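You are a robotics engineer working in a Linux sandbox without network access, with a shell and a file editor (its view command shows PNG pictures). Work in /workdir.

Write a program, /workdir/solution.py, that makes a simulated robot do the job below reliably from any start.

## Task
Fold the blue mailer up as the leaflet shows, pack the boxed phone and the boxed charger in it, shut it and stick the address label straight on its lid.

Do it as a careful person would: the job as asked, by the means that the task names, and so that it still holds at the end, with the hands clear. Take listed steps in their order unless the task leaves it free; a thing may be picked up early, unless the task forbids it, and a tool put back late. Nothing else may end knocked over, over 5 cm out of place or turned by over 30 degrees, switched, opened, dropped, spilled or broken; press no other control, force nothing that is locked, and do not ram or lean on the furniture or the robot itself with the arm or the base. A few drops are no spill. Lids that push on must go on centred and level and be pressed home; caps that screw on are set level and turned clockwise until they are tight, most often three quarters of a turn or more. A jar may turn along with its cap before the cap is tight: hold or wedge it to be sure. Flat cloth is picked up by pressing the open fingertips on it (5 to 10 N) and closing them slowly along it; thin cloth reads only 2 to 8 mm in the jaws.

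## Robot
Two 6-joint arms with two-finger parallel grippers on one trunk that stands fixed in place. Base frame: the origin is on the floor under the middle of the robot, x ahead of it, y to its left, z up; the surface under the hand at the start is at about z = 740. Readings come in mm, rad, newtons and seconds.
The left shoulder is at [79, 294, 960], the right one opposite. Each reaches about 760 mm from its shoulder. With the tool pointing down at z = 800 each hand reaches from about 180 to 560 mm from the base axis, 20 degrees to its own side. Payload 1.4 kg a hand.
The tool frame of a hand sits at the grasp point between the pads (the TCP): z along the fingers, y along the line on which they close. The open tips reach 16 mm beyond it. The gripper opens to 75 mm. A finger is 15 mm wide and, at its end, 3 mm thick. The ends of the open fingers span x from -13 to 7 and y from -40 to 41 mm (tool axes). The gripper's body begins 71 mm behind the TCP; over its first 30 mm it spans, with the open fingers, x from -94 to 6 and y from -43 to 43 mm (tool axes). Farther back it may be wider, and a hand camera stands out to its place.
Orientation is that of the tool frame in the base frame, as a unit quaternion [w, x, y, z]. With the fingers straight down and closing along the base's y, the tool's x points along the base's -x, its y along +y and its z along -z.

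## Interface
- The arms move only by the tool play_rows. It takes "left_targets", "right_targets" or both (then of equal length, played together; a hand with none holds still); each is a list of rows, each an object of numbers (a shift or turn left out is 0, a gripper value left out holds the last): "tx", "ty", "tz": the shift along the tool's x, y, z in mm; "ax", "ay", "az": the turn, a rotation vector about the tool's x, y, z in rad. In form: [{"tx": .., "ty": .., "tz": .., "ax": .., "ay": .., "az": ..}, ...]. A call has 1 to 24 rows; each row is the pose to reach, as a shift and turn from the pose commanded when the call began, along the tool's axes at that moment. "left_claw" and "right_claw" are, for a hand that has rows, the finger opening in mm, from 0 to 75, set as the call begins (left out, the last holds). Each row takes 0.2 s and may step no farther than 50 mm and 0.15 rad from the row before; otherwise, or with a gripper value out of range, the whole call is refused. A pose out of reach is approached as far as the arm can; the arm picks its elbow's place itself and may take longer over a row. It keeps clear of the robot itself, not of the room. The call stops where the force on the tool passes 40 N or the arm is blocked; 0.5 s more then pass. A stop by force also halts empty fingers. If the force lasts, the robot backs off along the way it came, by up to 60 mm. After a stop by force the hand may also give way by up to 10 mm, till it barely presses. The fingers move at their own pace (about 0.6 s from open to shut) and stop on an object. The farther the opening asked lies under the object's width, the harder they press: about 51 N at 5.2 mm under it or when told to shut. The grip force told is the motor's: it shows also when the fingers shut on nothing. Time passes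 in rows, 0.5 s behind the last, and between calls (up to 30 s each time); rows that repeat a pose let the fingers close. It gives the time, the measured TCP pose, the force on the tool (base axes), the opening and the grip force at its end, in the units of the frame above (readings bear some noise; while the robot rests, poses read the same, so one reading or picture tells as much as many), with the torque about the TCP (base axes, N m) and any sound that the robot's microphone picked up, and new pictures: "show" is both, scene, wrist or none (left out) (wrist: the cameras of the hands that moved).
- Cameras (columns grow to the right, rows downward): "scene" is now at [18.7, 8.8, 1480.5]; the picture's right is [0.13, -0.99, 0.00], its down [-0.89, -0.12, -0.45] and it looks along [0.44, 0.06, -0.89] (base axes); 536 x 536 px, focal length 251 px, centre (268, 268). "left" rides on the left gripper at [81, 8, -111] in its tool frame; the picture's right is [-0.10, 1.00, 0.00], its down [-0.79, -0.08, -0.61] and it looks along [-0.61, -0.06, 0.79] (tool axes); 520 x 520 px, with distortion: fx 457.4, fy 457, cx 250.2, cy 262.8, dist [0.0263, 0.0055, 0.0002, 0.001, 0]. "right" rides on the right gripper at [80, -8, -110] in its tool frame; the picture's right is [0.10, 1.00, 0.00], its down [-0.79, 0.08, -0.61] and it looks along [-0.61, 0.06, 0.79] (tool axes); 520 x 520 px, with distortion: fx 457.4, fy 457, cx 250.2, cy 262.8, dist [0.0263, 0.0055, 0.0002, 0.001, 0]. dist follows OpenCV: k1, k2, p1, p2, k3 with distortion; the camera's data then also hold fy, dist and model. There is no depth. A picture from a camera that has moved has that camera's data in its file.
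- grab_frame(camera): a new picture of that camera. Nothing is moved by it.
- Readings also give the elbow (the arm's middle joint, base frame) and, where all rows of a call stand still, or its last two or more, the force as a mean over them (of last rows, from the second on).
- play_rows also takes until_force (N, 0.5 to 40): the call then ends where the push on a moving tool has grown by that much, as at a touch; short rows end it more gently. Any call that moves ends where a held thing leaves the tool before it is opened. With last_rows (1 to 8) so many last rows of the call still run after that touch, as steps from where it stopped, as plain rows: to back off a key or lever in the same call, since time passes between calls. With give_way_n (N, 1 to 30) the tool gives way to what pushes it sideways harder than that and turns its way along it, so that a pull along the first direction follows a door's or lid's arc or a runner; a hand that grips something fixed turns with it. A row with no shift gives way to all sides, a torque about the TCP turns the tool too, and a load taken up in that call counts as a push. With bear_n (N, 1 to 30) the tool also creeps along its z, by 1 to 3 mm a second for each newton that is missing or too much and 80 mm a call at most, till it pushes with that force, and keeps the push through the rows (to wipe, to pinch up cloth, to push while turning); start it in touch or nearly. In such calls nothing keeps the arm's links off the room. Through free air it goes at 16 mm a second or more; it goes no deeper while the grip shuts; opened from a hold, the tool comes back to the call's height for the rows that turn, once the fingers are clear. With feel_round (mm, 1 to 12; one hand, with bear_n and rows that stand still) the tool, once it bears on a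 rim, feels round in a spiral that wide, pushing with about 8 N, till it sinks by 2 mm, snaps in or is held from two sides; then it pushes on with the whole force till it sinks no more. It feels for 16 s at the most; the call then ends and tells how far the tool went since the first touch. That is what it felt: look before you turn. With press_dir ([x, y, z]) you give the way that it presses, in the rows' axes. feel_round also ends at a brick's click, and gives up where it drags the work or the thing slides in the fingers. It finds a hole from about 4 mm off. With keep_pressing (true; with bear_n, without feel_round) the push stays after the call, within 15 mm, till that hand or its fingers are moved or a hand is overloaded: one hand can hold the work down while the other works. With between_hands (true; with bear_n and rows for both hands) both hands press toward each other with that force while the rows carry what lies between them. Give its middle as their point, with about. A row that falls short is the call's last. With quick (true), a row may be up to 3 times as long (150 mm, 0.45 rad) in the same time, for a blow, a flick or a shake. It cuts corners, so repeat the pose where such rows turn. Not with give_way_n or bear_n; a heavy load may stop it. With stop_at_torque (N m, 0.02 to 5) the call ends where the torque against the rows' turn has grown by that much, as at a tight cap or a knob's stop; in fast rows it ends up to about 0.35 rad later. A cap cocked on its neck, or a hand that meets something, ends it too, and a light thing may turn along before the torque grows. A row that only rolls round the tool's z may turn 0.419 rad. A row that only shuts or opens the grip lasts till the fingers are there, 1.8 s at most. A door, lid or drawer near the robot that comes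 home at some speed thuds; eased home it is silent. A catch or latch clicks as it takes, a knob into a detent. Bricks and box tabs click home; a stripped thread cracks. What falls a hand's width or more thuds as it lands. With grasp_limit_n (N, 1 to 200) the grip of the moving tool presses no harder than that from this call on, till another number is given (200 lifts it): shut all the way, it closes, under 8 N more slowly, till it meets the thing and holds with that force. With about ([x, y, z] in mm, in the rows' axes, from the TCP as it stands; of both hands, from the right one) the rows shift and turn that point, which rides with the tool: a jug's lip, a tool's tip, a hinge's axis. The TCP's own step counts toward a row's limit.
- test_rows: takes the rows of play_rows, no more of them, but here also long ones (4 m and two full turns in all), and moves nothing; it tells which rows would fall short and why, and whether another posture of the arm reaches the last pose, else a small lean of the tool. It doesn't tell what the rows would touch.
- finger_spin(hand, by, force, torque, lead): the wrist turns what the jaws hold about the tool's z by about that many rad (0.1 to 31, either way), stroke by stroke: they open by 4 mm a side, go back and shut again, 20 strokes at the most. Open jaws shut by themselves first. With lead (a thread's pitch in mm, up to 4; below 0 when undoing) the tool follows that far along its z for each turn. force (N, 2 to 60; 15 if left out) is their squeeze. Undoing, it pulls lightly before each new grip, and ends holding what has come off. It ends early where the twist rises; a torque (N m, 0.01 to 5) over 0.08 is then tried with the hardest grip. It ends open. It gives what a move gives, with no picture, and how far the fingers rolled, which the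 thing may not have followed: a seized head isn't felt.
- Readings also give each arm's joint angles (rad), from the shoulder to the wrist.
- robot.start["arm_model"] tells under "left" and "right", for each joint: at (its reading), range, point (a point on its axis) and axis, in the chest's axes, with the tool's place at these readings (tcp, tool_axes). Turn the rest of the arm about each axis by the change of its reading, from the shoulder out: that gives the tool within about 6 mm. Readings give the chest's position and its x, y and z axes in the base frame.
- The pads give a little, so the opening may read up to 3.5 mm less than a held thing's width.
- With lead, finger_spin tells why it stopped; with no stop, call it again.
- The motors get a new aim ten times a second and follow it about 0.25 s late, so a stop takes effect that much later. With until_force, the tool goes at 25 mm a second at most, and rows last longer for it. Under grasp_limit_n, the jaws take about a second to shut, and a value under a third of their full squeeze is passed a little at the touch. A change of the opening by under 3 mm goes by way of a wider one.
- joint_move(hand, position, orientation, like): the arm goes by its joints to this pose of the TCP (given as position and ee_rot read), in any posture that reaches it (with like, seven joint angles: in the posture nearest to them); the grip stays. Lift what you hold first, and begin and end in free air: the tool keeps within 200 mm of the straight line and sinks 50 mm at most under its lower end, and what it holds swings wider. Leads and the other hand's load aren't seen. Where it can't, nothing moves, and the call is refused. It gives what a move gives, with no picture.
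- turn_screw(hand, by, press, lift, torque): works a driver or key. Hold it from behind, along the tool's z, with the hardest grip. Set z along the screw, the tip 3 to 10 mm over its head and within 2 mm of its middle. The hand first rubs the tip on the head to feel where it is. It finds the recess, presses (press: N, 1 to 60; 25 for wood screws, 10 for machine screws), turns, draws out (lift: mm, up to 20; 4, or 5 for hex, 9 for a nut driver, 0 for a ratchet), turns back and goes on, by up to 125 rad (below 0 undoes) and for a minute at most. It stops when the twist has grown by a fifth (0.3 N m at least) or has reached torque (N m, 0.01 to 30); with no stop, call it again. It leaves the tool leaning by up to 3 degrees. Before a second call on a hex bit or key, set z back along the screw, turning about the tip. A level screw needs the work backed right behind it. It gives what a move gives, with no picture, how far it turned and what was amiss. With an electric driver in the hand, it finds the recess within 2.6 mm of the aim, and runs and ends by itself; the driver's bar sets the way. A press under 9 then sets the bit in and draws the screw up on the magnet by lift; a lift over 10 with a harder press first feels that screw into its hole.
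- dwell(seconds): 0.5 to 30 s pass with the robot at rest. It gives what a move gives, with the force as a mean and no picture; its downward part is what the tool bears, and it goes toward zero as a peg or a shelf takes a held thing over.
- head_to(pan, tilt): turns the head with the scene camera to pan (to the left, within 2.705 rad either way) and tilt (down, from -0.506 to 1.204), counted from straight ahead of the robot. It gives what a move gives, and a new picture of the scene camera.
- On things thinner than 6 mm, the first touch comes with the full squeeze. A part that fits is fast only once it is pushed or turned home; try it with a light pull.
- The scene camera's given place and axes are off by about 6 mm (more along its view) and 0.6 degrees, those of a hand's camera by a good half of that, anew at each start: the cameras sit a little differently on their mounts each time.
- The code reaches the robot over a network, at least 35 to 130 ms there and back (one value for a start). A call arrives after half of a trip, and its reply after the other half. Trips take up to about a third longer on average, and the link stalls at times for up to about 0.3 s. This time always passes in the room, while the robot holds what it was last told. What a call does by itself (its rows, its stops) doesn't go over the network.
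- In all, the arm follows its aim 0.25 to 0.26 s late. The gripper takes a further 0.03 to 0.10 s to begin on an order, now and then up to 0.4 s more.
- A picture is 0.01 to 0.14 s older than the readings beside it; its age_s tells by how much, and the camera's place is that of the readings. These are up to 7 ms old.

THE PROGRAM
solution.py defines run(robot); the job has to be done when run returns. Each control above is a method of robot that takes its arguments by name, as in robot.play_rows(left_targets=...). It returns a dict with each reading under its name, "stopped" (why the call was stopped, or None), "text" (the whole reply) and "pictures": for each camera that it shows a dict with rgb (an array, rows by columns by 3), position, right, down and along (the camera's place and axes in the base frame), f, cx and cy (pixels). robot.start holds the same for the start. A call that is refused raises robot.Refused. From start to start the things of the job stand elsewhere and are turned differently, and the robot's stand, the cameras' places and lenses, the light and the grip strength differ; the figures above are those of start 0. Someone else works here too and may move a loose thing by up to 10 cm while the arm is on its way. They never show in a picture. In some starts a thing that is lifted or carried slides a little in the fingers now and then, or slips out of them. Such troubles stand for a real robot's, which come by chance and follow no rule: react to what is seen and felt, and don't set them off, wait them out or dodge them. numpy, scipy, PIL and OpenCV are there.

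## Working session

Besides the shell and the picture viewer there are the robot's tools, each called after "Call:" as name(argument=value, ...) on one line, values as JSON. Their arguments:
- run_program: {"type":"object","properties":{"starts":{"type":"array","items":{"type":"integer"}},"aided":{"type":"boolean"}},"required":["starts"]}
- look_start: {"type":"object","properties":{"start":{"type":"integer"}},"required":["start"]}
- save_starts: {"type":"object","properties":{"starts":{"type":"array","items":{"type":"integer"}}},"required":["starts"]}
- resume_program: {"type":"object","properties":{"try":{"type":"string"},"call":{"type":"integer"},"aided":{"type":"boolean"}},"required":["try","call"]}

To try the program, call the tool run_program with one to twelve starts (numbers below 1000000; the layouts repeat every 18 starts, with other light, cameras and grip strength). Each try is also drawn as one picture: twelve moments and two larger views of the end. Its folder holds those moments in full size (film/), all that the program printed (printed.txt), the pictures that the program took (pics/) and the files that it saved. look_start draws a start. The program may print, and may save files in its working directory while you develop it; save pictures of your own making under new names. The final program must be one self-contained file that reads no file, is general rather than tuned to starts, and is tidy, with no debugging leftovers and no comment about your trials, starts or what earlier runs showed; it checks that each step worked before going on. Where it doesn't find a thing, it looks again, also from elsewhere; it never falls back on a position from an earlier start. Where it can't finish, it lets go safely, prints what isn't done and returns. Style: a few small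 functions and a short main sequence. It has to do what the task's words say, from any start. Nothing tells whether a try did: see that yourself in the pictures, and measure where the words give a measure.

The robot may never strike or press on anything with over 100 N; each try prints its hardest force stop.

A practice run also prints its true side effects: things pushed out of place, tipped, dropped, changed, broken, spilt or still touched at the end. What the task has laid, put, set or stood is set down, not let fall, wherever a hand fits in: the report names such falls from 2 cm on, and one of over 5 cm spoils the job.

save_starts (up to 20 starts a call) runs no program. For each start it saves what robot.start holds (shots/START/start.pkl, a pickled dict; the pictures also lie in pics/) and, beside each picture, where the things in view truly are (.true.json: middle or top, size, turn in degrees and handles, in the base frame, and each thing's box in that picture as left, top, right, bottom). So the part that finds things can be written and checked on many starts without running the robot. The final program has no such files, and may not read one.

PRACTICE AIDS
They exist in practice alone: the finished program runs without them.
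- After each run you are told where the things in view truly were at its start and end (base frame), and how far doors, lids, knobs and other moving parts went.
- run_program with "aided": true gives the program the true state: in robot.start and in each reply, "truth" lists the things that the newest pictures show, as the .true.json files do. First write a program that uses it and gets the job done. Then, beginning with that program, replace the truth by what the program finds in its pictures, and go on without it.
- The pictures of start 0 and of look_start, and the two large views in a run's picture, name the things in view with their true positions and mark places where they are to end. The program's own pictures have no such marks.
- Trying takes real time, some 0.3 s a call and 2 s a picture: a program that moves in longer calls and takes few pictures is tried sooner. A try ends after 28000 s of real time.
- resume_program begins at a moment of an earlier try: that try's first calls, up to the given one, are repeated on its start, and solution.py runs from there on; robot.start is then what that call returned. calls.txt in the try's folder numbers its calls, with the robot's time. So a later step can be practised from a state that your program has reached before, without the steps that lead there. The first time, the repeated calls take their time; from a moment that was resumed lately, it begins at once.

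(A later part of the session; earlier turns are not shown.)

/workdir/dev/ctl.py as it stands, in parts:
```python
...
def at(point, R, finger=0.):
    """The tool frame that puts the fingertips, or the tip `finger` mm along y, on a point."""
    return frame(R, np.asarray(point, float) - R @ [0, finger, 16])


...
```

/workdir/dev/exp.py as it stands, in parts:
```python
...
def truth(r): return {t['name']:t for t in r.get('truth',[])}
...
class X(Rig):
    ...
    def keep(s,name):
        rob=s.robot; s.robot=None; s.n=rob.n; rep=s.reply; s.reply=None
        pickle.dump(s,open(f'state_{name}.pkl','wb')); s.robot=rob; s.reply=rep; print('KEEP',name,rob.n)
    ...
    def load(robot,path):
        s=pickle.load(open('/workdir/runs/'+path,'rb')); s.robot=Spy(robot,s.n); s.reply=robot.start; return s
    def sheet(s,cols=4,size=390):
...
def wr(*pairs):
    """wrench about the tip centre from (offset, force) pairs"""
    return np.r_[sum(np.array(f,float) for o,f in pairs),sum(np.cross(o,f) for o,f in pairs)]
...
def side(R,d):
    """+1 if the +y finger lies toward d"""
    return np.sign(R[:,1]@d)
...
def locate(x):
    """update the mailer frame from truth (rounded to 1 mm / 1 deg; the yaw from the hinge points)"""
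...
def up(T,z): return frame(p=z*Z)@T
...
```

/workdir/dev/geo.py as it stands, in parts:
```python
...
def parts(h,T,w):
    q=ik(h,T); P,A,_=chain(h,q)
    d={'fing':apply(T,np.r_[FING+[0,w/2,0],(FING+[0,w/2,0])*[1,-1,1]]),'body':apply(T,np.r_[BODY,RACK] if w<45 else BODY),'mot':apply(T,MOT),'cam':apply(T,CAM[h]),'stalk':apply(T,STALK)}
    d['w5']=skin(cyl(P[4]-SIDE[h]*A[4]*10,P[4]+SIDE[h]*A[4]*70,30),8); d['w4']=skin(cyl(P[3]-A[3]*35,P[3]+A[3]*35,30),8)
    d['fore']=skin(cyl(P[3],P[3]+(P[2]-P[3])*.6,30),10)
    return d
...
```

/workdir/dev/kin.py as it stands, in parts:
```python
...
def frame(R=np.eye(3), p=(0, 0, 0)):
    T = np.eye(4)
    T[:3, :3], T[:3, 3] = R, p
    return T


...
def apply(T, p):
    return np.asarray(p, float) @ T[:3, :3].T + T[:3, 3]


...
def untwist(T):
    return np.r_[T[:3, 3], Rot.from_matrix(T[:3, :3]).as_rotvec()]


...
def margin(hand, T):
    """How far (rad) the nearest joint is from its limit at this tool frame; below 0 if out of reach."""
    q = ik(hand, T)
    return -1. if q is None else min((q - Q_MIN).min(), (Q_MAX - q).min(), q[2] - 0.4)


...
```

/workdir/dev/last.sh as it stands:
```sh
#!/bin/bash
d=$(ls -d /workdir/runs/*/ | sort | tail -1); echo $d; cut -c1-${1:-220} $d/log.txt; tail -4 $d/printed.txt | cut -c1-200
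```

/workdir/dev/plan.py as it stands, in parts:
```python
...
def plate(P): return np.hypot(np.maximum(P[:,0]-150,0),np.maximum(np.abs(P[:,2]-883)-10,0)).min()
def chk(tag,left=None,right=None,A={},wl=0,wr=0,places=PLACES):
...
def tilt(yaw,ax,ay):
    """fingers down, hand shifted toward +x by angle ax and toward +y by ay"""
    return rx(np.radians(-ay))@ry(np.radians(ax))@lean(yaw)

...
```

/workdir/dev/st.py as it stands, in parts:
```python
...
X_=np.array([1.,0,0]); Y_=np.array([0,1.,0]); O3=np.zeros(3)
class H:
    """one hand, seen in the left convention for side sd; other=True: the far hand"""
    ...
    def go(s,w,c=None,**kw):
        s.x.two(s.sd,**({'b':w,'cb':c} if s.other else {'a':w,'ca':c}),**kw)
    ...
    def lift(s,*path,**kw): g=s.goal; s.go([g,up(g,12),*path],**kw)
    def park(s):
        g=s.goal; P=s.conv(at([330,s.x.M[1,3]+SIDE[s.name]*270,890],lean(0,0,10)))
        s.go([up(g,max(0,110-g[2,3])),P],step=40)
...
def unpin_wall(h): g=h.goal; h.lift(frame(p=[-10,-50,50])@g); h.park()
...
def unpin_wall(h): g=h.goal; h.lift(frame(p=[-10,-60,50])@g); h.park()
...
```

View /workdir/v/a.png

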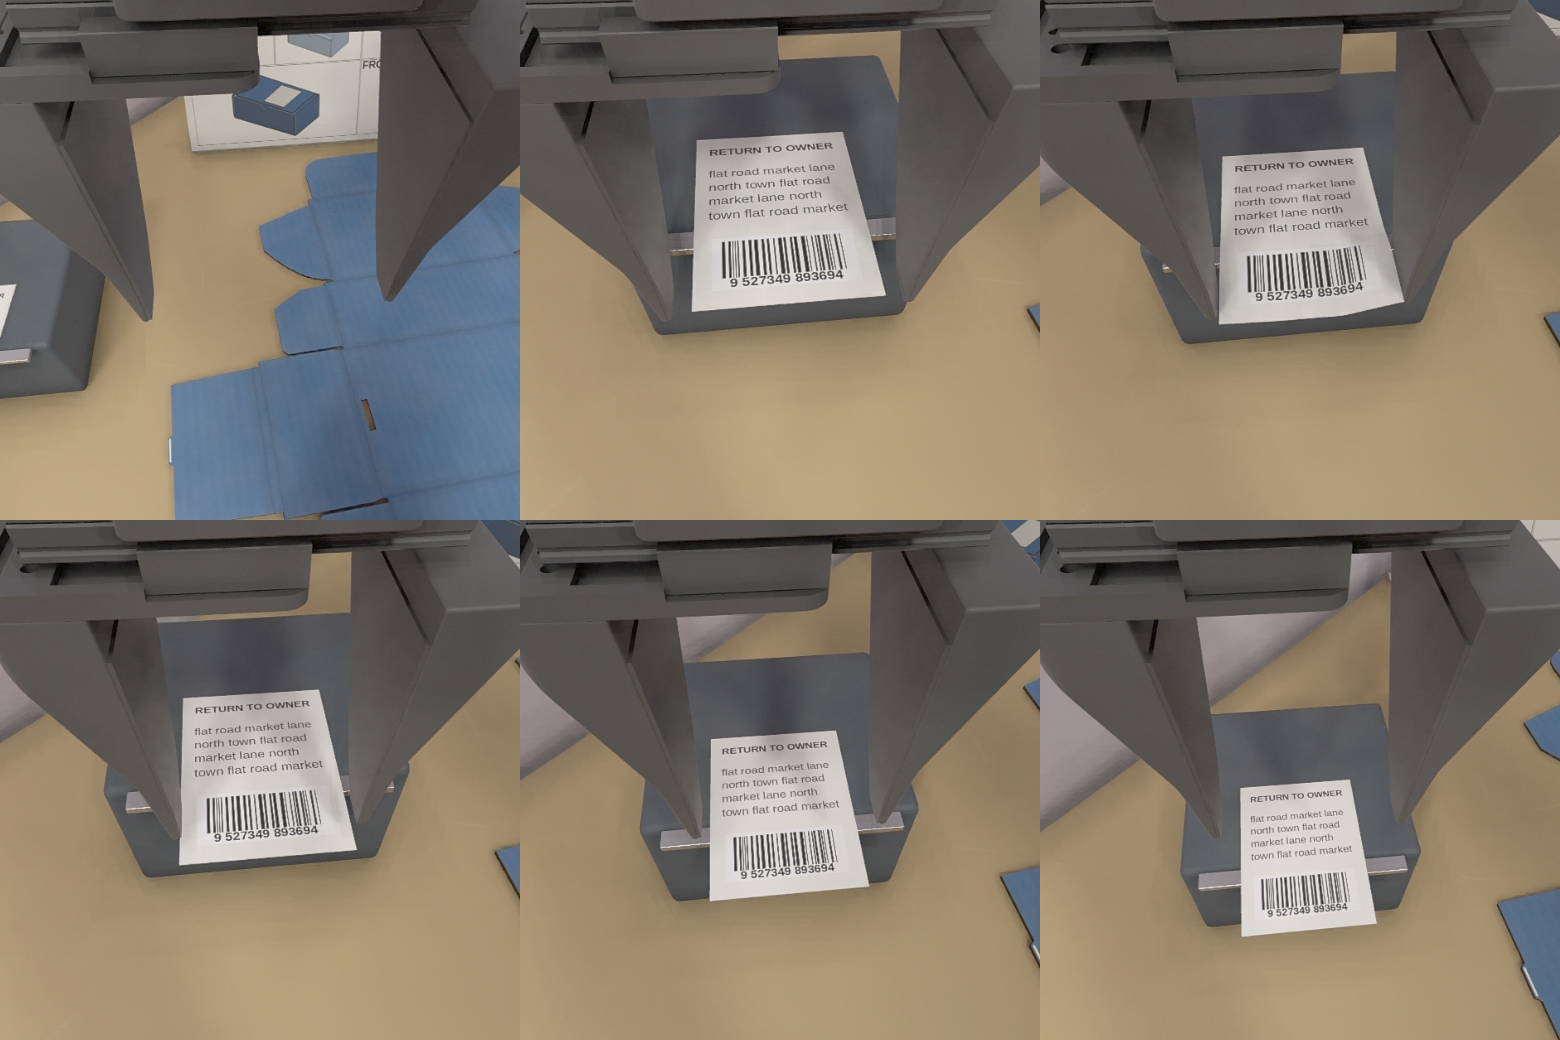

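View /workdir/runs/072_start0/film.png

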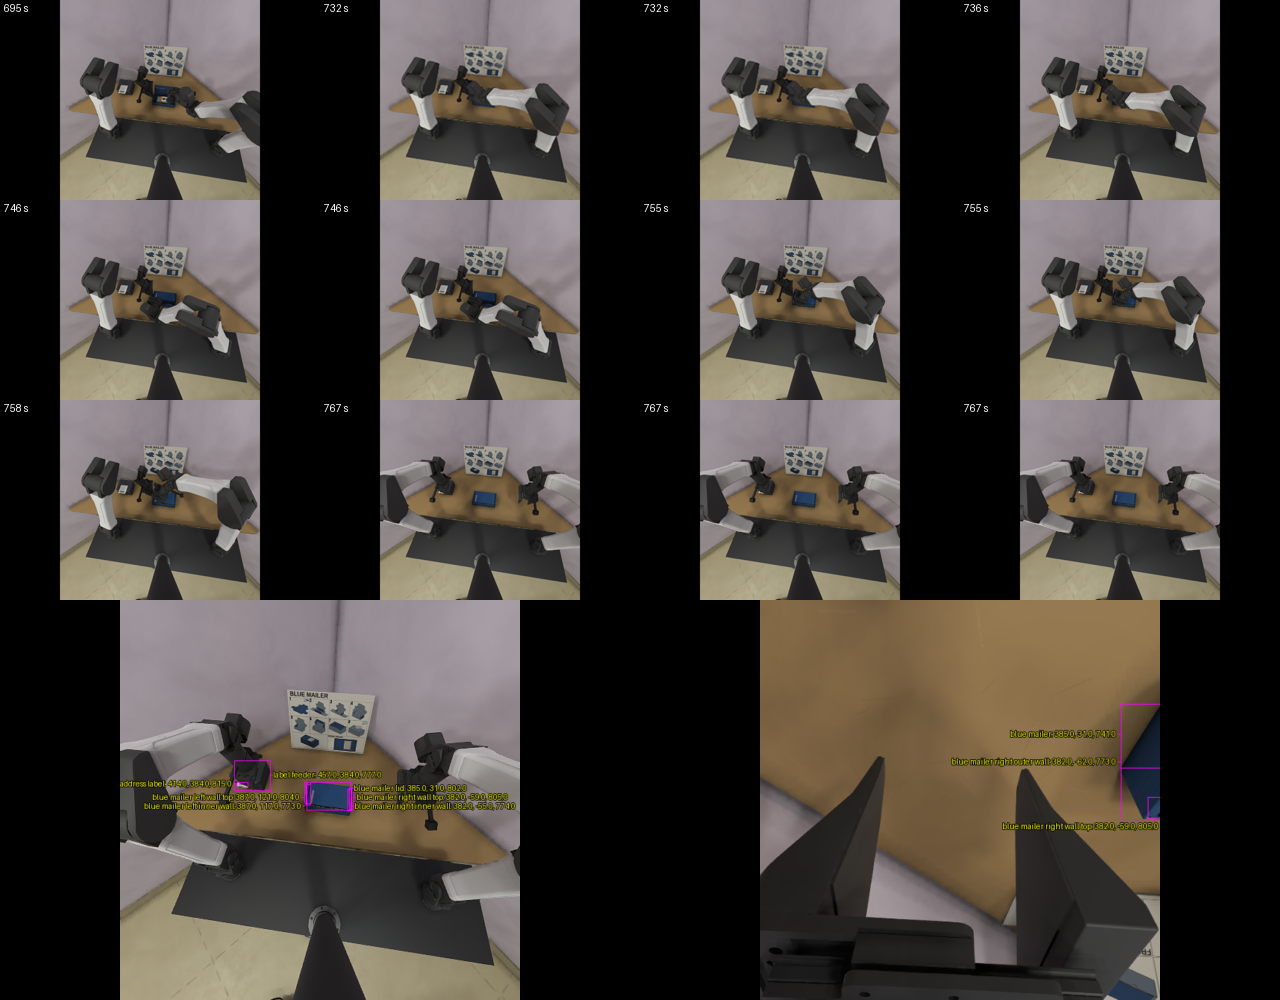

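```bash
cd /workdir; cat >> dev/st.py <<'EOF'

def lab(x):
    t=truth(x.robot.last).get('address label')
    if t: print('      label',apply(inv(x.M),t['centre']),t['size'],round(t['yaw']+90-np.degrees(untwist(x.M)[5]),1),'tilt',t['tilt'],np.array(t['foot_top_z'])-740,{k:v for k,v in t.items() if k not in('name','centre','size','yaw','tilt','foot_top_z','box')})
def take_label(x,lean_=45,yaw=-90):
    t=truth(x.robot.grab_frame(camera='scene'))['address label']; w=H(x,1)
    L=inv(x.M)@frame(rz(np.radians(t['yaw']+90)),t['centre'])@frame(p=[-40,0,0]); R=tilt(yaw,-lean_,0); sg=side(R,-X_)
    P=lambda a,z,g:L@at([a,0,z],R,sg*g/2)
    w.go([up(w.goal,20),P(-25,60,26)],26,step=30); w.go(P(-12,-4,26),step=15,settle=1,tag='before',show='wrist')
    w.go([P(-5,-12,26),P(7,-12,26)],step=5,settle=1,tag='under',show='wrist'); lab(x)
    w.go([P(7,-7,26),P(10.5,3,26)],step=4,settle=1,tag='raise',show='wrist'); lab(x)
    w.go(P(10.5,3,14),14,step=10,tag='14'); w.go(P(10.5,3,6),6,step=10,tag='6',show='wrist'); w.go(P(10.5,3,0),0,hold=3,tag='pinch',show='wrist'); lab(x)
    w.go([P(14,15,0),P(24,35,0)],step=5,tag='peel',show='wrist'); lab(x)
    w.go([P(34,55,0),P(45,75,0)],step=6,tag='peel',show='wrist'); lab(x)
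    w.go([P(40,100,0)],step=8,tag='free',show='wrist'); lab(x)
EOF
cat > solution.py <<'EOF'
import sys; sys.path.insert(0,'/workdir/dev')
from st import *
QUIET+=['lfe','lbe','rfe','rbe','lo','ro','li','ri','lt','rt','lw','rw']
def run(robot):
    x=X.load(robot,'072_start0/state_shut.pkl')
    try:
        unpin_wall(H(x,-1,True)); H(x,1,True).park(); locate(x); x.keep('clear')
        take_label(x); x.keep('label')
    finally: x.sheet(3,520)
EOF
cd dev; python3 -c "
from plan import *
for lab in [(414,384,0),(390,582,11),(293,396,33),(327,424,-15),(353,388,-19),(468,358,-11),(356,364,18),(375,544,-4),(451,334,24)]:
  for yaw in (90,-90):
    o=''
    for l in (25,35,45,55):
        L=frame(rz(np.radians(lab[2])),[*lab[:2],815])@frame(p=[-40,0,0]); R=tilt(yaw,-l,0)
        Ts=[L@at(p,R) for p in ([-5,0,5],[5,0,-3],[45,0,75])]
        m=min(margin('left',T) for T in Ts); pl=min(plate(np.vstack(list(geo.parts('left',T,26).values()))) for T in Ts) if m>-1 else -1
        o+=f'  {l}: {m:.2f} {pl:.0f}'
    print(lab,yaw,o)
for yaw in (90,-90):
  for l in (35,45,55,65): chk(f'{yaw} {l}',left=at([-30,-21,68],tilt(yaw,-l,0)))
"
```

```text
(414, 384, 0) 90   25: 0.62 123  35: 0.46 108  45: 0.30 73  55: 0.18 37
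(414, 384, 0) -90   25: 0.33 123  35: 0.31 108  45: 0.14 73  55: -0.00 37
(390, 582, 11) 90   25: 0.84 89  35: 0.93 77  45: 0.79 54  55: 0.68 19
(390, 582, 11) -90   25: -0.05 106  35: -0.06 94  45: -0.04 65  55: -0.00 29
(293, 396, 33) 90   25: 0.13 0  35: -0.03 0  45: -0.20 0  55: -0.89 0
(293, 396, 33) -90   25: 0.24 28  35: 0.09 15  45: -0.04 0  55: -0.16 0
(327, 424, -15) 90   25: 0.65 46  35: 0.57 26  45: 0.51 4  55: 0.47 0
(327, 424, -15) -90   25: -0.41 23  35: -0.51 10  45: -0.61 1  55: -0.72 0
(353, 388, -19) 90   25: 0.64 65  35: 0.54 44  45: 0.47 20  55: 0.41 0
(353, 388, -19) -90   25: -0.28 47  35: -0.35 33  45: -0.42 23  55: -0.47 0
(468, 358, -11) 90   25: 0.87 180  35: 0.70 155  45: 0.55 123  55: 0.43 81
(468, 358, -11) -90   25: 0.19 167  35: 0.19 148  45: 0.20 109  55: 0.21 64
(356, 364, 18) 90   25: 0.29 51  35: 0.12 37  45: -0.06 27  55: -0.23 0
(356, 364, 18) -90   25: 0.35 78  35: 0.18 63  45: 0.02 39  55: -0.12 13
(375, 544, -4) 90   25: 0.78 86  35: 0.97 75  45: 0.82 48  55: 0.65 15
(375, 544, -4) -90   25: -0.36 80  35: -0.40 69  45: -0.42 44  55: -0.40 11
(451, 334, 24) 90   25: 0.19 142  35: 0.19 128  45: 0.20 101  55: 0.13 59
(451, 334, 24) -90   25: 0.79 166  35: 0.62 141  45: 0.48 118  55: 0.36 86
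90 35     lm -0.34 -0.48 -0.28 -0.04 0.29 | 
90 45     lm -0.34 -0.48 -0.27 -0.03 0.13 plate[48, 37, 81, 65, 65] | 
90 55     lm -0.30 -0.46 -0.21 0.00 -0.00 plate[12, 4, 51, 32, 32] | 
90 65     lm -0.21 -0.38 -0.11 0.08 -0.43 plate[0, 0, 17, 3, 0] | 
-90 35    lm 1.01 0.98 1.03 0.77 0.43 | 
-90 45    lm 0.84 0.81 0.87 0.64 0.29 plate[48, 36, 81, 65, 65] | 
-90 55    lm 0.68 0.64 0.72 0.55 0.17 plate[12, 3, 51, 32, 32] | 
-90 65    lm 0.52 0.47 0.57 0.48 0.08 plate[0, 0, 26, 11, 1] | 
```

Call:
resume_program(try="072_start0", call=360, aided=true)

```text
start 0: the program ran to its end; ended at 791 s after 18 calls; force stops 0; side effects: pc label is still touched; picture: runs/073_start0/film.png
truly, at the start (base frame, mm): blue mailer middle [376.0, 36.0, 741.0], turned -86.0 degrees; boxed phone middle [547.0, -158.0, 749.0], turned 46.0 degrees; blue mailer inside top [380.0, 37.0, 743.0], turned -86.0 degrees; boxed charger middle [366.0, -279.0, 750.0], turned 77.0 degrees; address label middle [414.0, 384.0, 815.0], turned -90.0 degrees; blue mailer left wall top middle [363.0, 196.0, 741.0], turned to -0.0 degrees (shut 90.0, open 0.0); blue mailer left outer wall middle [366.0, 161.0, 741.0], turned to -0.0 degrees (shut 90.0, open 0.0); blue mailer left inner wall middle [360.0, 229.0, 741.0], turned to -0.0 degrees (shut 90.0, open 0.0); blue mailer left front ear middle [286.0, 142.0, 741.0], turned to -0.0 degrees (shut 90.0, open 0.0); blue mailer left back ear middle [448.0, 155.0, 741.0], turned to 0.0 degrees (shut 90.0, open 0.0); blue mailer front wall middle [293.0, 30.0, 741.0], turned to 0.0 degrees (shut 90.0, open 0.0); blue mailer right front ear middle [303.0, -82.0, 741.0], turned to -0.0 degrees (shut 90.0, open 0.0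); blue mailer back wall middle [459.0, 43.0, 741.0], turned to -0.0 degrees (shut 90.0, open 0.0); blue mailer left lid wing middle [531.0, 154.0, 741.0], turned to 0.0 degrees (shut 90.0, open 0.0); label feeder middle [457.0, 384.0, 777.0], turned -90.0 degrees; blue mailer right inner wall middle [391.0, -157.0, 741.0], turned to -0.0 degrees (shut 90.0, open 0.0)
truly, at the end (base frame, mm): blue mailer middle [385.0, 31.0, 741.0], turned -91.0 degrees; address label middle [436.0, 384.0, 901.0], turned -90.0 degrees; label feeder middle [457.0, 384.0, 777.0], turned -90.0 degrees; blue mailer right wall top middle [382.0, -59.0, 805.0], turned to 86.8 degrees (shut 90.0, open 0.0); blue mailer right outer wall middle [382.0, -62.0, 773.0], turned to 89.6 degrees (shut 90.0, open 0.0); blue mailer right inner wall middle [382.0, -55.0, 774.0], turned to 92.6 degrees (shut 90.0, open 0.0); blue mailer left wall top middle [387.0, 121.0, 804.0], turned to 94.4 degrees (shut 90.0, open 0.0); blue mailer lid middle [385.0, 31.0, 802.0], turned to 91.4 degrees (shut 90.0, open 0.0); blue mailer front wall middle [330.0, 32.0, 773.0], turned to 85.0 degrees (shut 90.0, open 0.0); blue mailer tuck flap middle [336.0, 32.0, 772.0], turned to 88.1 degrees (shut 90.0, open 0.0); blue mailer left outer wall middle [387.0, 125.0, 773.0], turned to 89.6 degrees (shut 90.0, open 0.0); blue mailer left inner wall middle [387.0, 117.0, 773.0], turned to 84.9 degrees (shut 90.0, open 0.0); blue mailer back wall middle [435.0, 30.0, 773.0], turned to 91.2 degrees (shut 90.0, open 0.0)
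truly, parts that move: blue mailer left wall top turns from 90 (shut) to 0 (open) degrees: -0 at the start, -0 to 94.8 on the way, 94.4 at the end; blue mailer left outer wall turns from 90 (shut) to 0 (open) degrees: -0 at the start, -0 to 89.7 on the way, 89.6 at the end; blue mailer left inner wall turns from 90 (shut) to 0 (open) degrees: -0 at the start, -0 to 88.9 on the way, 84.9 at the end; blue mailer left front ear turns from 90 (shut) to 0 (open) degrees: -0 at the start, -0 to 89.4 on the way, 89.4 at the end; blue mailer left back ear turns from 90 (shut) to 0 (open) degrees: 0 at the start, 0 to 0 on the way, 0 at the end; blue mailer front wall turns from 90 (shut) to 0 (open) degrees: 0 at the start, 0 to 85 on the way, 85 at the end; blue mailer right front ear turns from 90 (shut) to 0 (open) degrees: -0 at the start, -0 to -0 on the way, -0 at the end; blue mailer back wall turns from 90 (shut) to 0 (open) degrees: -0 at the start, -0 to 91.2 on the way, 91.2 at the end
```

```bash
cd /workdir; dev/last.sh 220
```

```text
/workdir/runs/073_start0/
    located 364 [385.2  30.9] -1.0 M[385, 31, 741] -1 t0 Lid=91
KEEP clear 364
368 before     l [-22.1 353.5  80.3] e[-1.9  0.7  0.1] f[ 0.6  0.3 -0.4] w26 r7 | M[385, 31, 741] -1 t0 F=85 Lid=91 
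370 under      l [ -0.1 352.2  75.2] e[ 1.  -0.9  3. ] f[ 4.5  1.1 -3.9] w26 r5 | M[385, 31, 741] -1 t0 F=85 Lid=91 
      label [ 22.6 353.5  75. ] [60.0, 80.0, 0.0] 1.0 tilt 0 [75. 76.] {}
372 raise      l [  1.  353.9  85.5] e[-1.4  0.7 -1.7] f[-2.3 -0.4  2.3] w26 r3 | M[385, 31, 741] -1 t0 F=85 Lid=91 
      label [ 22.6 353.5  79. ] [60.0, 80.0, 0.0] 1.0 tilt 0 [75. 83.] {}
373 14         l [ -1.8 353.   82.9] e[ 0.1 -0.2 -0. ] f[-1.5 -0.4  1.6] w14 r4 | M[385, 31, 741] -1 t0 F=85 Lid=91 
374 6          l [ -2.6 353.   82. ] e[ 2.1 -0.1  1.9] f[-1.7 -0.4  2.1] w6 r3 | M[385, 31, 741] -1 t0 F=85 Lid=91 
375 pinch      l [ -0.7 353.6  85.5] e[6.1 0.6 7.5] f[ 0.5  0.9 -1.8] w0 r6 | M[385, 31, 741] -1 t0 F=85 Lid=91 
      label [ 26.6 353.6  84. ] [60.0, 80.0, 0.0] -0.0 tilt 0 [75. 94.] {}
376 peel       l [  8.2 352.4 114.6] e[ 1.6 -0.9  4.6] f[ 3.4  1.4 -2.7] w0 r6 | M[385, 31, 741] -1 t0 F=85 Lid=91 
      label [ 31.7 352.7 100. ] [60.0, 80.0, 0.0] -0.0 tilt 38 [ 75. 125.] {}
377 peel       l [ 28.3 353.  154.4] e[ 0.7 -0.7  4.4] f[ 2.1  0.9 -1.7] w0 r5 | M[385, 31, 741] -1 t0 F=85 Lid=91 Tk=88 
      label [ 48.7 353.  136. ] [60.0, 80.0, 0.0] 1.0 tilt 48 [106. 165.] {}
378 free       l [ 24.1 353.4 179. ] e[ 1.5 -0.2  4. ] f[-0.1  0.  -0.4] w0 r4 | M[385, 31, 741] -1 t0 F=85 Lid=91 Tk=88 
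      label [ 44.6 353.9 161. ] [60.0, 80.0, 0.0] 1.0 tilt 47 [132. 191.] {}
KEEP label 378
```

View /workdir/v/s0.png

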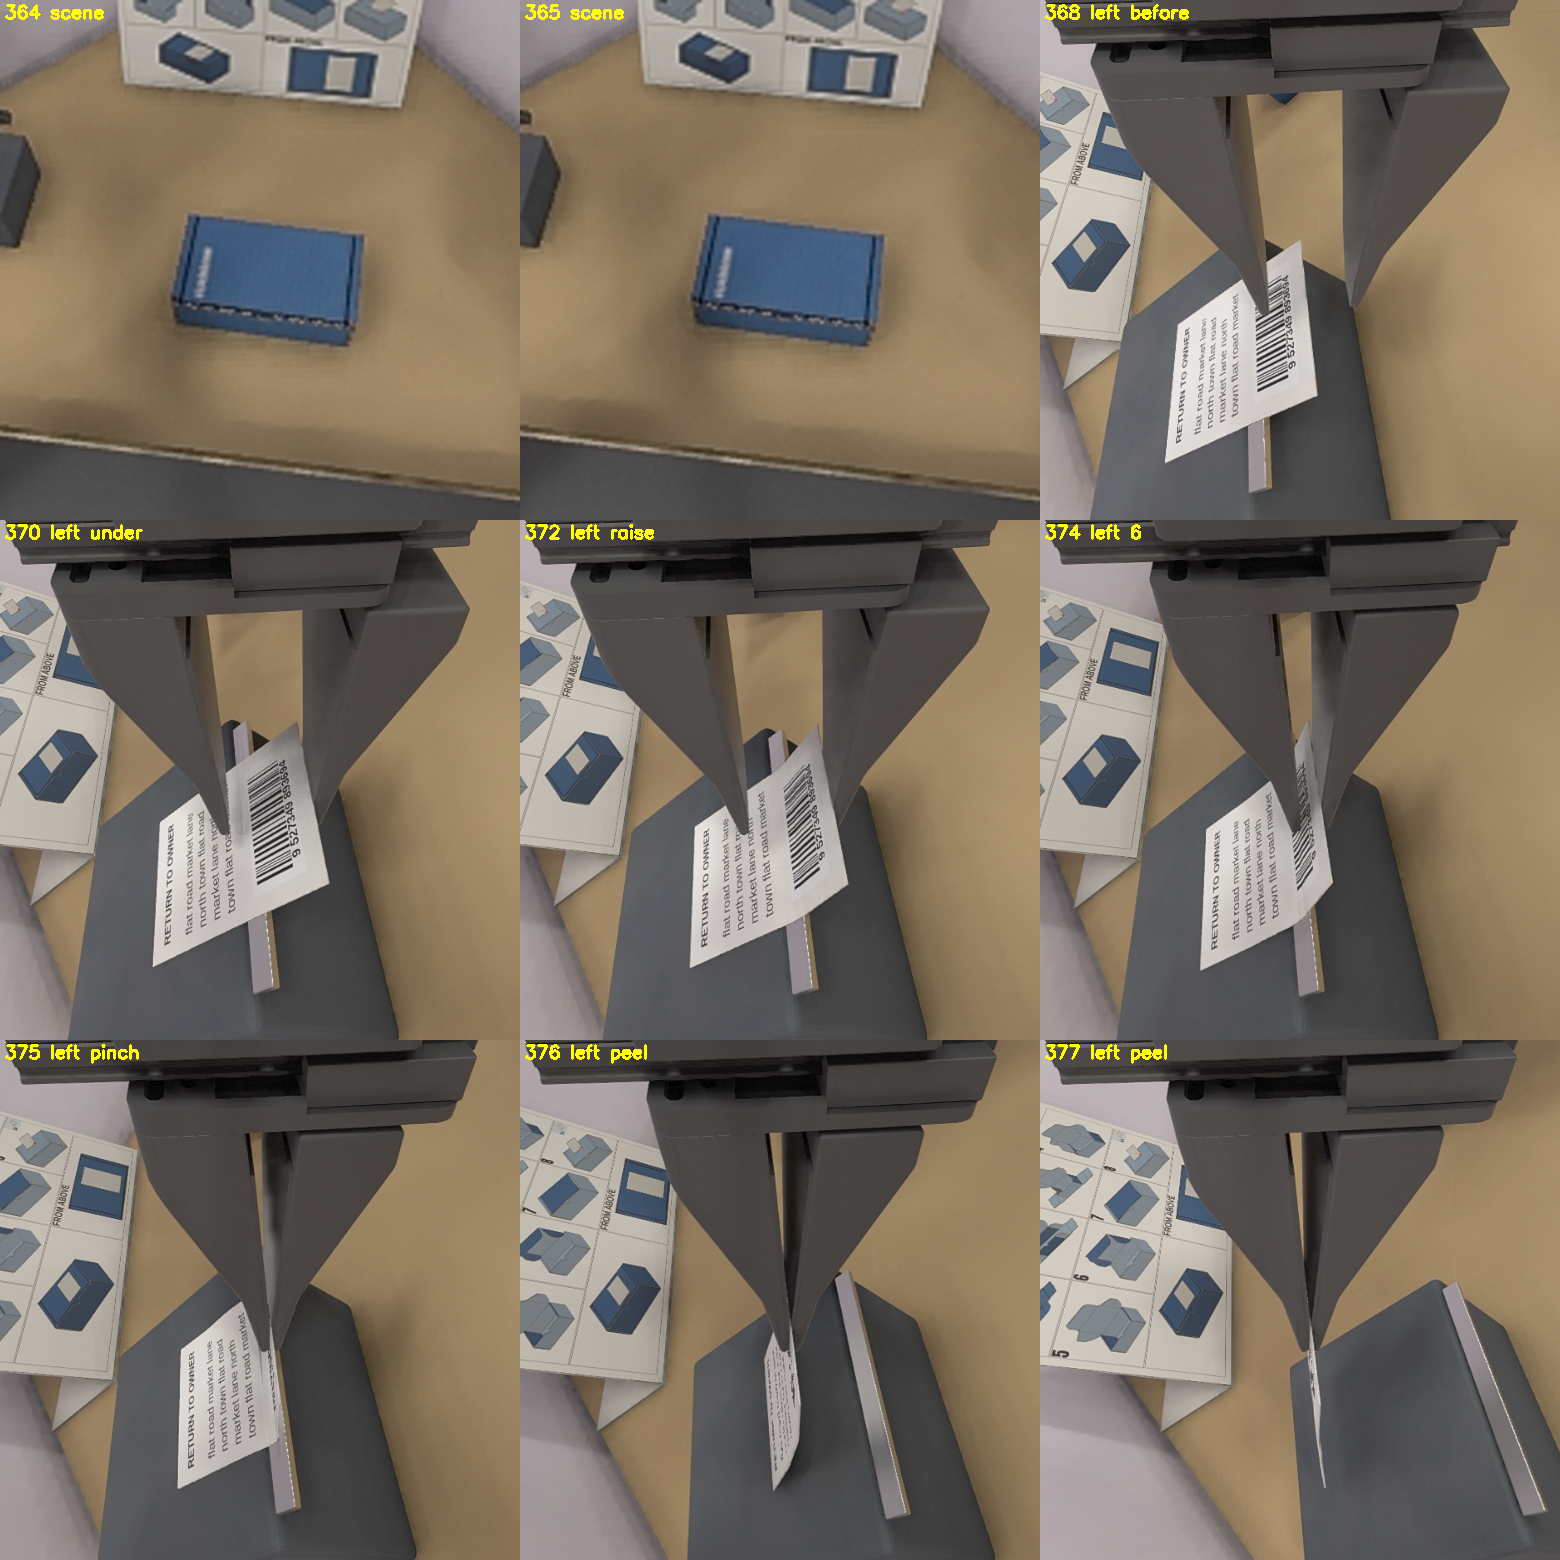

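```bash
cd /workdir; cd dev; python3 -c "
from plan import *
A={'front':85,'back':91,'lid':91,'tuck':88}
for s in (1,-1):
    A.update({('outer',s):90,('top',s):90,('inner',s):90,('front ear',s):90,('back ear',s):90,('wing',s):90})
L=at([-23,-21,67],tilt(-90,-45,0))
for yaw in (0,45,90,-45):
  for ax,ay in ((0,0),(10,0),(15,-15),(20,-25),(10,-30)):
    chk(f'{yaw} {ax} {ay}',left=L,right=at([18,-21,64],tilt(yaw,ax,ay)),A=A,places=[(385,31),(360,-15),(420,10),(400,100)])
"
```

```text
0 0 0     lm 0.86 0.82 0.88 0.78 plate[59, 41, 87, 70] rm 0.35 0.54 0.25 -1.00 | body~cam:5 mot~cam:14 | 
0 10 0    lm 0.86 0.82 0.88 0.78 plate[59, 41, 87, 70] rm -1.00 0.29 -1.00 -1.00 | body~cam:19 fing~fing:33 | 
0 15 -15  lm 0.86 0.82 0.88 0.78 plate[59, 41, 87, 70] rm 0.20 0.41 -1.00 -1.00 | body~cam:17 fing~fing:33 | 
0 20 -25  lm 0.86 0.82 0.88 0.78 plate[59, 41, 87, 70] rm 0.20 0.39 -1.00 -1.00 | body~cam:22 fing~fing:33 | r.fing~lid:3
0 10 -30  lm 0.86 0.82 0.88 0.78 plate[59, 41, 87, 70] rm 0.67 0.76 0.51 0.40 | body~cam:1 body~stalk:21 | r.fing~lid:6
45 0 0    lm 0.86 0.82 0.88 0.78 plate[59, 41, 87, 70] rm 0.28 0.51 0.17 -1.00 | body~cam:4 body~stalk:24 | 
45 10 0   lm 0.86 0.82 0.88 0.78 plate[59, 41, 87, 70] rm -1.00 0.26 -1.00 -1.00 | body~cam:24 fing~fing:33 | 
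45 15 -15 lm 0.86 0.82 0.88 0.78 plate[59, 41, 87, 70] rm 0.15 0.39 -1.00 -1.00 | fing~fing:33 body~cam:35 | 
45 20 -25 lm 0.86 0.82 0.88 0.78 plate[59, 41, 87, 70] rm 0.18 0.38 -1.00 -1.00 | fing~fing:33 body~cam:49 | 
45 10 -30 lm 0.86 0.82 0.88 0.78 plate[59, 41, 87, 70] rm 0.65 0.75 0.51 0.33 | fing~fing:33 body~cam:37 | 
90 0 0    lm 0.86 0.82 0.88 0.78 plate[59, 41, 87, 70] rm 0.36 0.56 0.30 -1.00 | body~body:21 fing~body:30 | 
90 10 0   lm 0.86 0.82 0.88 0.78 plate[59, 41, 87, 70] rm -0.02 0.32 -1.00 -1.00 | body~body:35 fing~fing:36 | 
90 15 -15 lm 0.86 0.82 0.88 0.78 plate[59, 41, 87, 70] rm 0.27 0.45 0.11 -1.00 | body~body:34 fing~fing:36 | 
90 20 -25 lm 0.86 0.82 0.88 0.78 plate[59, 41, 87, 70] rm 0.30 0.45 0.11 -1.00 | fing~fing:36 body~body:41 | 
90 10 -30 lm 0.86 0.82 0.88 0.78 plate[59, 41, 87, 70] rm 0.73 0.81 0.61 0.57 | body~body:23 fing~fing:36 | 
-45 0 0   lm 0.86 0.82 0.88 0.78 plate[59, 41, 87, 70] rm 0.48 0.62 0.41 0.10 | body~body:29 cam~cam:30 | 
-45 10 0  lm 0.86 0.82 0.88 0.78 plate[59, 41, 87, 70] rm 0.19 0.39 0.04 -1.00 | fing~fing:33 body~body:46 | 
-45 15 -15 lm 0.86 0.82 0.88 0.78 plate[59, 41, 87, 70] rm 0.35 0.49 0.19 -1.00 | fing~fing:33 body~cam:49 | 
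-45 20 -25 lm 0.86 0.82 0.88 0.78 plate[59, 41, 87, 70] rm 0.34 0.47 0.14 -1.00 | fing~fing:33 body~cam:51 | r.fing~lid:2
-45 10 -30 lm 0.86 0.82 0.88 0.78 plate[59, 41, 87, 70] rm 0.76 0.82 0.61 0.66 | body~cam:30 fing~fing:33 | r.fing~lid:2
```

```bash
cd /workdir; cat >> dev/st.py <<'EOF'
def lay_label(x,free=64,top=63.5,y=-21,yaw=-90):
    w=H(x,1); R=lambda l:tilt(yaw,-l,0); sg=side(R(0),X_)
    P=lambda a,z,l=45,g=0:at([a,y,top+z],R(l),sg*g/2)
    a0=40-free*np.cos(np.radians(47)); z0=free*np.sin(np.radians(47)); a1=40-free
    w.go([frame(p=[0,150,0])@P(a0,z0+55),P(a0,z0+35)],step=25); w.go(P(a0,z0+8),step=10,settle=1,tag='above',show='both'); lab(x)
    w.go([P(a0,z0),P(a0-8.2,z0-10)],step=3,tag='touch',show='wrist'); lab(x)
    w.go([P(a1+7,25),P(a1+4.5,15)],step=3,tag='lay',show='wrist'); lab(x)
    w.go([P(a1+2,6),(P(a1+1,2),[0,0,-3])],step=3,tag='down',show='wrist'); lab(x)
    w.go([(P(a1+1,1,20),[0,0,-5]),(P(a1+1,0,-4),[0,0,-7])],step=8,tag='upright',show='wrist'); lab(x)
    for g in (8,18,30,42):
        w.go((P(a1+1,0,-6,g),wr((g/2*X_,[0,0,-8]))),g,step=10,tag=f'open{g}',show='wrist' if g in(18,42) else 'none'); lab(x)
    w.lift(up(w.goal,40),step=8,tag='off',show='wrist'); lab(x)
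EOF
cat > solution.py <<'EOF'
import sys; sys.path.insert(0,'/workdir/dev')
from st import *
QUIET+=['lfe','lbe','rfe','rbe','lo','ro','li','ri','lt','rt','lw','rw']
def run(robot):
    x=X.load(robot,'073_start0/state_label.pkl')
    try:
        lay_label(x); x.keep('laid')
    finally: x.sheet(3,520)
EOF
```

```text
(no output)
```

Call:
resume_program(try="073_start0", call=378, aided=true)

```text
start 0: the program ran to its end; ended at 819 s after 12 calls; force stops 1, the hardest at 40 N; side effects: none; picture: runs/074_start0/film.png
truly, at the start (base frame, mm): blue mailer middle [376.0, 36.0, 741.0], turned -86.0 degrees; boxed phone middle [547.0, -158.0, 749.0], turned 46.0 degrees; blue mailer inside top [380.0, 37.0, 743.0], turned -86.0 degrees; boxed charger middle [366.0, -279.0, 750.0], turned 77.0 degrees; address label middle [414.0, 384.0, 815.0], turned -90.0 degrees; blue mailer left wall top middle [363.0, 196.0, 741.0], turned to -0.0 degrees (shut 90.0, open 0.0); blue mailer left outer wall middle [366.0, 161.0, 741.0], turned to -0.0 degrees (shut 90.0, open 0.0); blue mailer left inner wall middle [360.0, 229.0, 741.0], turned to -0.0 degrees (shut 90.0, open 0.0); blue mailer left front ear middle [286.0, 142.0, 741.0], turned to -0.0 degrees (shut 90.0, open 0.0); blue mailer left back ear middle [448.0, 155.0, 741.0], turned to 0.0 degrees (shut 90.0, open 0.0); blue mailer front wall middle [293.0, 30.0, 741.0], turned to 0.0 degrees (shut 90.0, open 0.0); blue mailer right front ear middle [303.0, -82.0, 741.0], turned to -0.0 degrees (shut 90.0, open 0.0); blue mailer back wall middle [459.0, 43.0, 741.0], turned to -0.0 degrees (shut 90.0, open 0.0); blue mailer left lid wing middle [531.0, 154.0, 741.0], turned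 to 0.0 degrees (shut 90.0, open 0.0); label feeder middle [457.0, 384.0, 777.0], turned -90.0 degrees; blue mailer right inner wall middle [391.0, -157.0, 741.0], turned to -0.0 degrees (shut 90.0, open 0.0)
truly, at the end (base frame, mm): blue mailer middle [384.0, 31.0, 741.0], turned -92.0 degrees; address label middle [383.0, 12.0, 805.0], turned -92.0 degrees; blue mailer lid middle [385.0, 31.0, 802.0], turned to 91.6 degrees (shut 90.0, open 0.0); blue mailer front wall middle [330.0, 33.0, 773.0], turned to 85.0 degrees (shut 90.0, open 0.0); blue mailer tuck flap middle [336.0, 33.0, 772.0], turned to 87.9 degrees (shut 90.0, open 0.0); blue mailer right wall top middle [381.0, -59.0, 805.0], turned to 86.3 degrees (shut 90.0, open 0.0); blue mailer right lid wing middle [383.0, -49.0, 779.0], turned to 94.7 degrees (shut 90.0, open 0.0); blue mailer right front ear middle [350.0, -58.0, 773.0], turned to 89.4 degrees (shut 90.0, open 0.0); blue mailer right inner wall middle [381.0, -55.0, 774.0], turned to 93.0 degrees (shut 90.0, open 0.0); blue mailer right outer wall middle [381.0, -63.0, 773.0], turned to 89.6 degrees (shut 90.0, open 0.0); blue mailer back wall middle [435.0, 29.0, 773.0], turned to 91.1 degrees (shut 90.0, open 0.0); blue mailer left wall top middle [388.0, 121.0, 804.0], turned to 93.8 degrees (shut 90.0, open 0.0); blue mailer left inner wall middle [387.0, 117.0, 773.0], turned to 85.6 degrees (shut 90.0, open 0.0); mailer leaflet middle [732.0, 71.0, 865.0], turned -90.0 degrees; label feeder middle [457.0, 384.0, 777.0], turned -90.0 degrees
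truly, parts that move: blue mailer left wall top turns from 90 (shut) to 0 (open) degrees: -0 at the start, -0 to 94.8 on the way, 93.8 at the end; blue mailer left outer wall turns from 90 (shut) to 0 (open) degrees: -0 at the start, -0 to 89.7 on the way, 89.6 at the end; blue mailer left inner wall turns from 90 (shut) to 0 (open) degrees: -0 at the start, -0 to 85.6 on the way, 85.6 at the end; blue mailer left front ear turns from 90 (shut) to 0 (open) degrees: -0 at the start, -0 to 89.4 on the way, 89.4 at the end; blue mailer left back ear turns from 90 (shut) to 0 (open) degrees: 0 at the start, 0 to 0 on the way, 0 at the end; blue mailer front wall turns from 90 (shut) to 0 (open) degrees: 0 at the start, 0 to 85 on the way, 85 at the end; blue mailer right front ear turns from 90 (shut) to 0 (open) degrees: -0 at the start, -0 to 89.4 on the way, 89.4 at the end; blue mailer back wall turns from 90 (shut) to 0 (open) degrees: -0 at the start, -0 to 91.2 on the way, 91.1 at the end
```

```bash
cd /workdir; dev/last.sh 220
```

```text
/workdir/runs/074_start0/
381 above      l [ -5.5 -20.6 113.7] e[-1.8  0.4 -4.7] f[-0.5  0.4  0.8] w0 r3 | F=85 B=91 Lid=91 Tk=88 
      label [ 11.2 -21.7  95. ] [60.0, 80.0, 0.0] -1.0 tilt 48 [ 65. 125.] {}
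382 touch      l [-13.1 -21.   98.6] e[-1.2 -0.  -1.7] f[-0.2  0.2  0.5] w0 r2 | F=85 B=91 Lid=91 Tk=88 
      label [  9.2 -19.8  87. ] [60.0, 80.0, 0.0] -1.0 tilt 30 [ 66. 108.] {}
383 lay        l [-22.2 -19.8  75.9] e[-2.7  1.2 -2.6] f[-0.1  0.3  0.5] w0 r2 | F=85 B=91 Lid=91 Tk=88 
      label [  3.1 -18.9  75. ] [60.0, 80.0, 0.0] -1.0 tilt 2 [64. 85.] {}
384 down       l [-22.3 -21.3  71.4] e[ 0.7 -0.3  5.9] f[ 0.9  0.1 -5.3] w0 r10 | F=85 B=91 Lid=92 Tk=88 
      label [  3.2 -19.9  72. ] [60.0, 80.0, 0.0] -0.0 tilt 3 [63. 82.] {}
385 upright    l [-13.8 -21.   74.4] e[ 9.2 -0.  10.9] f[ -1.4  -0.5 -11. ] w0 r12 | F=85 B=91 Lid=92 Tk=88 
      label [ 12.2 -19.7  77. ] [60.0, 80.0, 0.0] -0.0 tilt 3 [63. 90.] {}
   ! 386 ['stopped in row 1 (left hand): the force on the tool passed its limit at 40 N (the readings are from after the stop); the commanded pose is now the measured one']
386 open8      l [-17.8 -21.   65.5] e[0. 0. 0.] f[ 0.2 -0.1  0.5] w8 r2 | F=85 B=91 Lid=91 Tk=88 
      label [  9.2 -19.8  76. ] [60.0, 80.0, 0.0] -1.0 tilt 3 [63. 90.] {}
387 open18     l [-21.1 -21.2  63.5] e[10.9 -0.2 -0.9] f[-1.1 -0.2 -7.4] w18 r13 | F=85 B=90 Lid=92 Tk=87 
      label [  5.1 -18.8  75. ] [60.0, 80.0, 0.0] -1.0 tilt 3 [63. 86.] {}
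388 open30     l [-28.  -21.2  64. ] e[ 9.9 -0.2 -1. ] f[-1.7 -0.3 -6.9] w30 r9 | F=85 B=91 Lid=91 Tk=88 
      label [ -1.9 -18.9  65. ] [60.0, 80.0, 0.0] -1.0 tilt 3 [63. 66.] {}
389 open42     l [-34.6 -20.9  64.7] e[ 9.3  0.1 -1. ] f[-1.8 -0.4 -7.2] w42 r7 | F=85 B=91 Lid=92 Tk=88 
      label [ -0.9 -18.9  65. ] [60.0, 80.0, 0.0] -1.0 tilt 3 [63. 66.] {}
390 off        l [-42.7 -18.7 102.6] e[ 1.2  2.3 -3.1] f[-0.3 -0.5  1.9] w42 r2 | F=85 B=91 Lid=92 Tk=88 
      label [ -1.9 -18.9  65. ] [60.0, 80.0, 0.0] -1.0 tilt 3 [63. 66.] {}
KEEP laid 390
```

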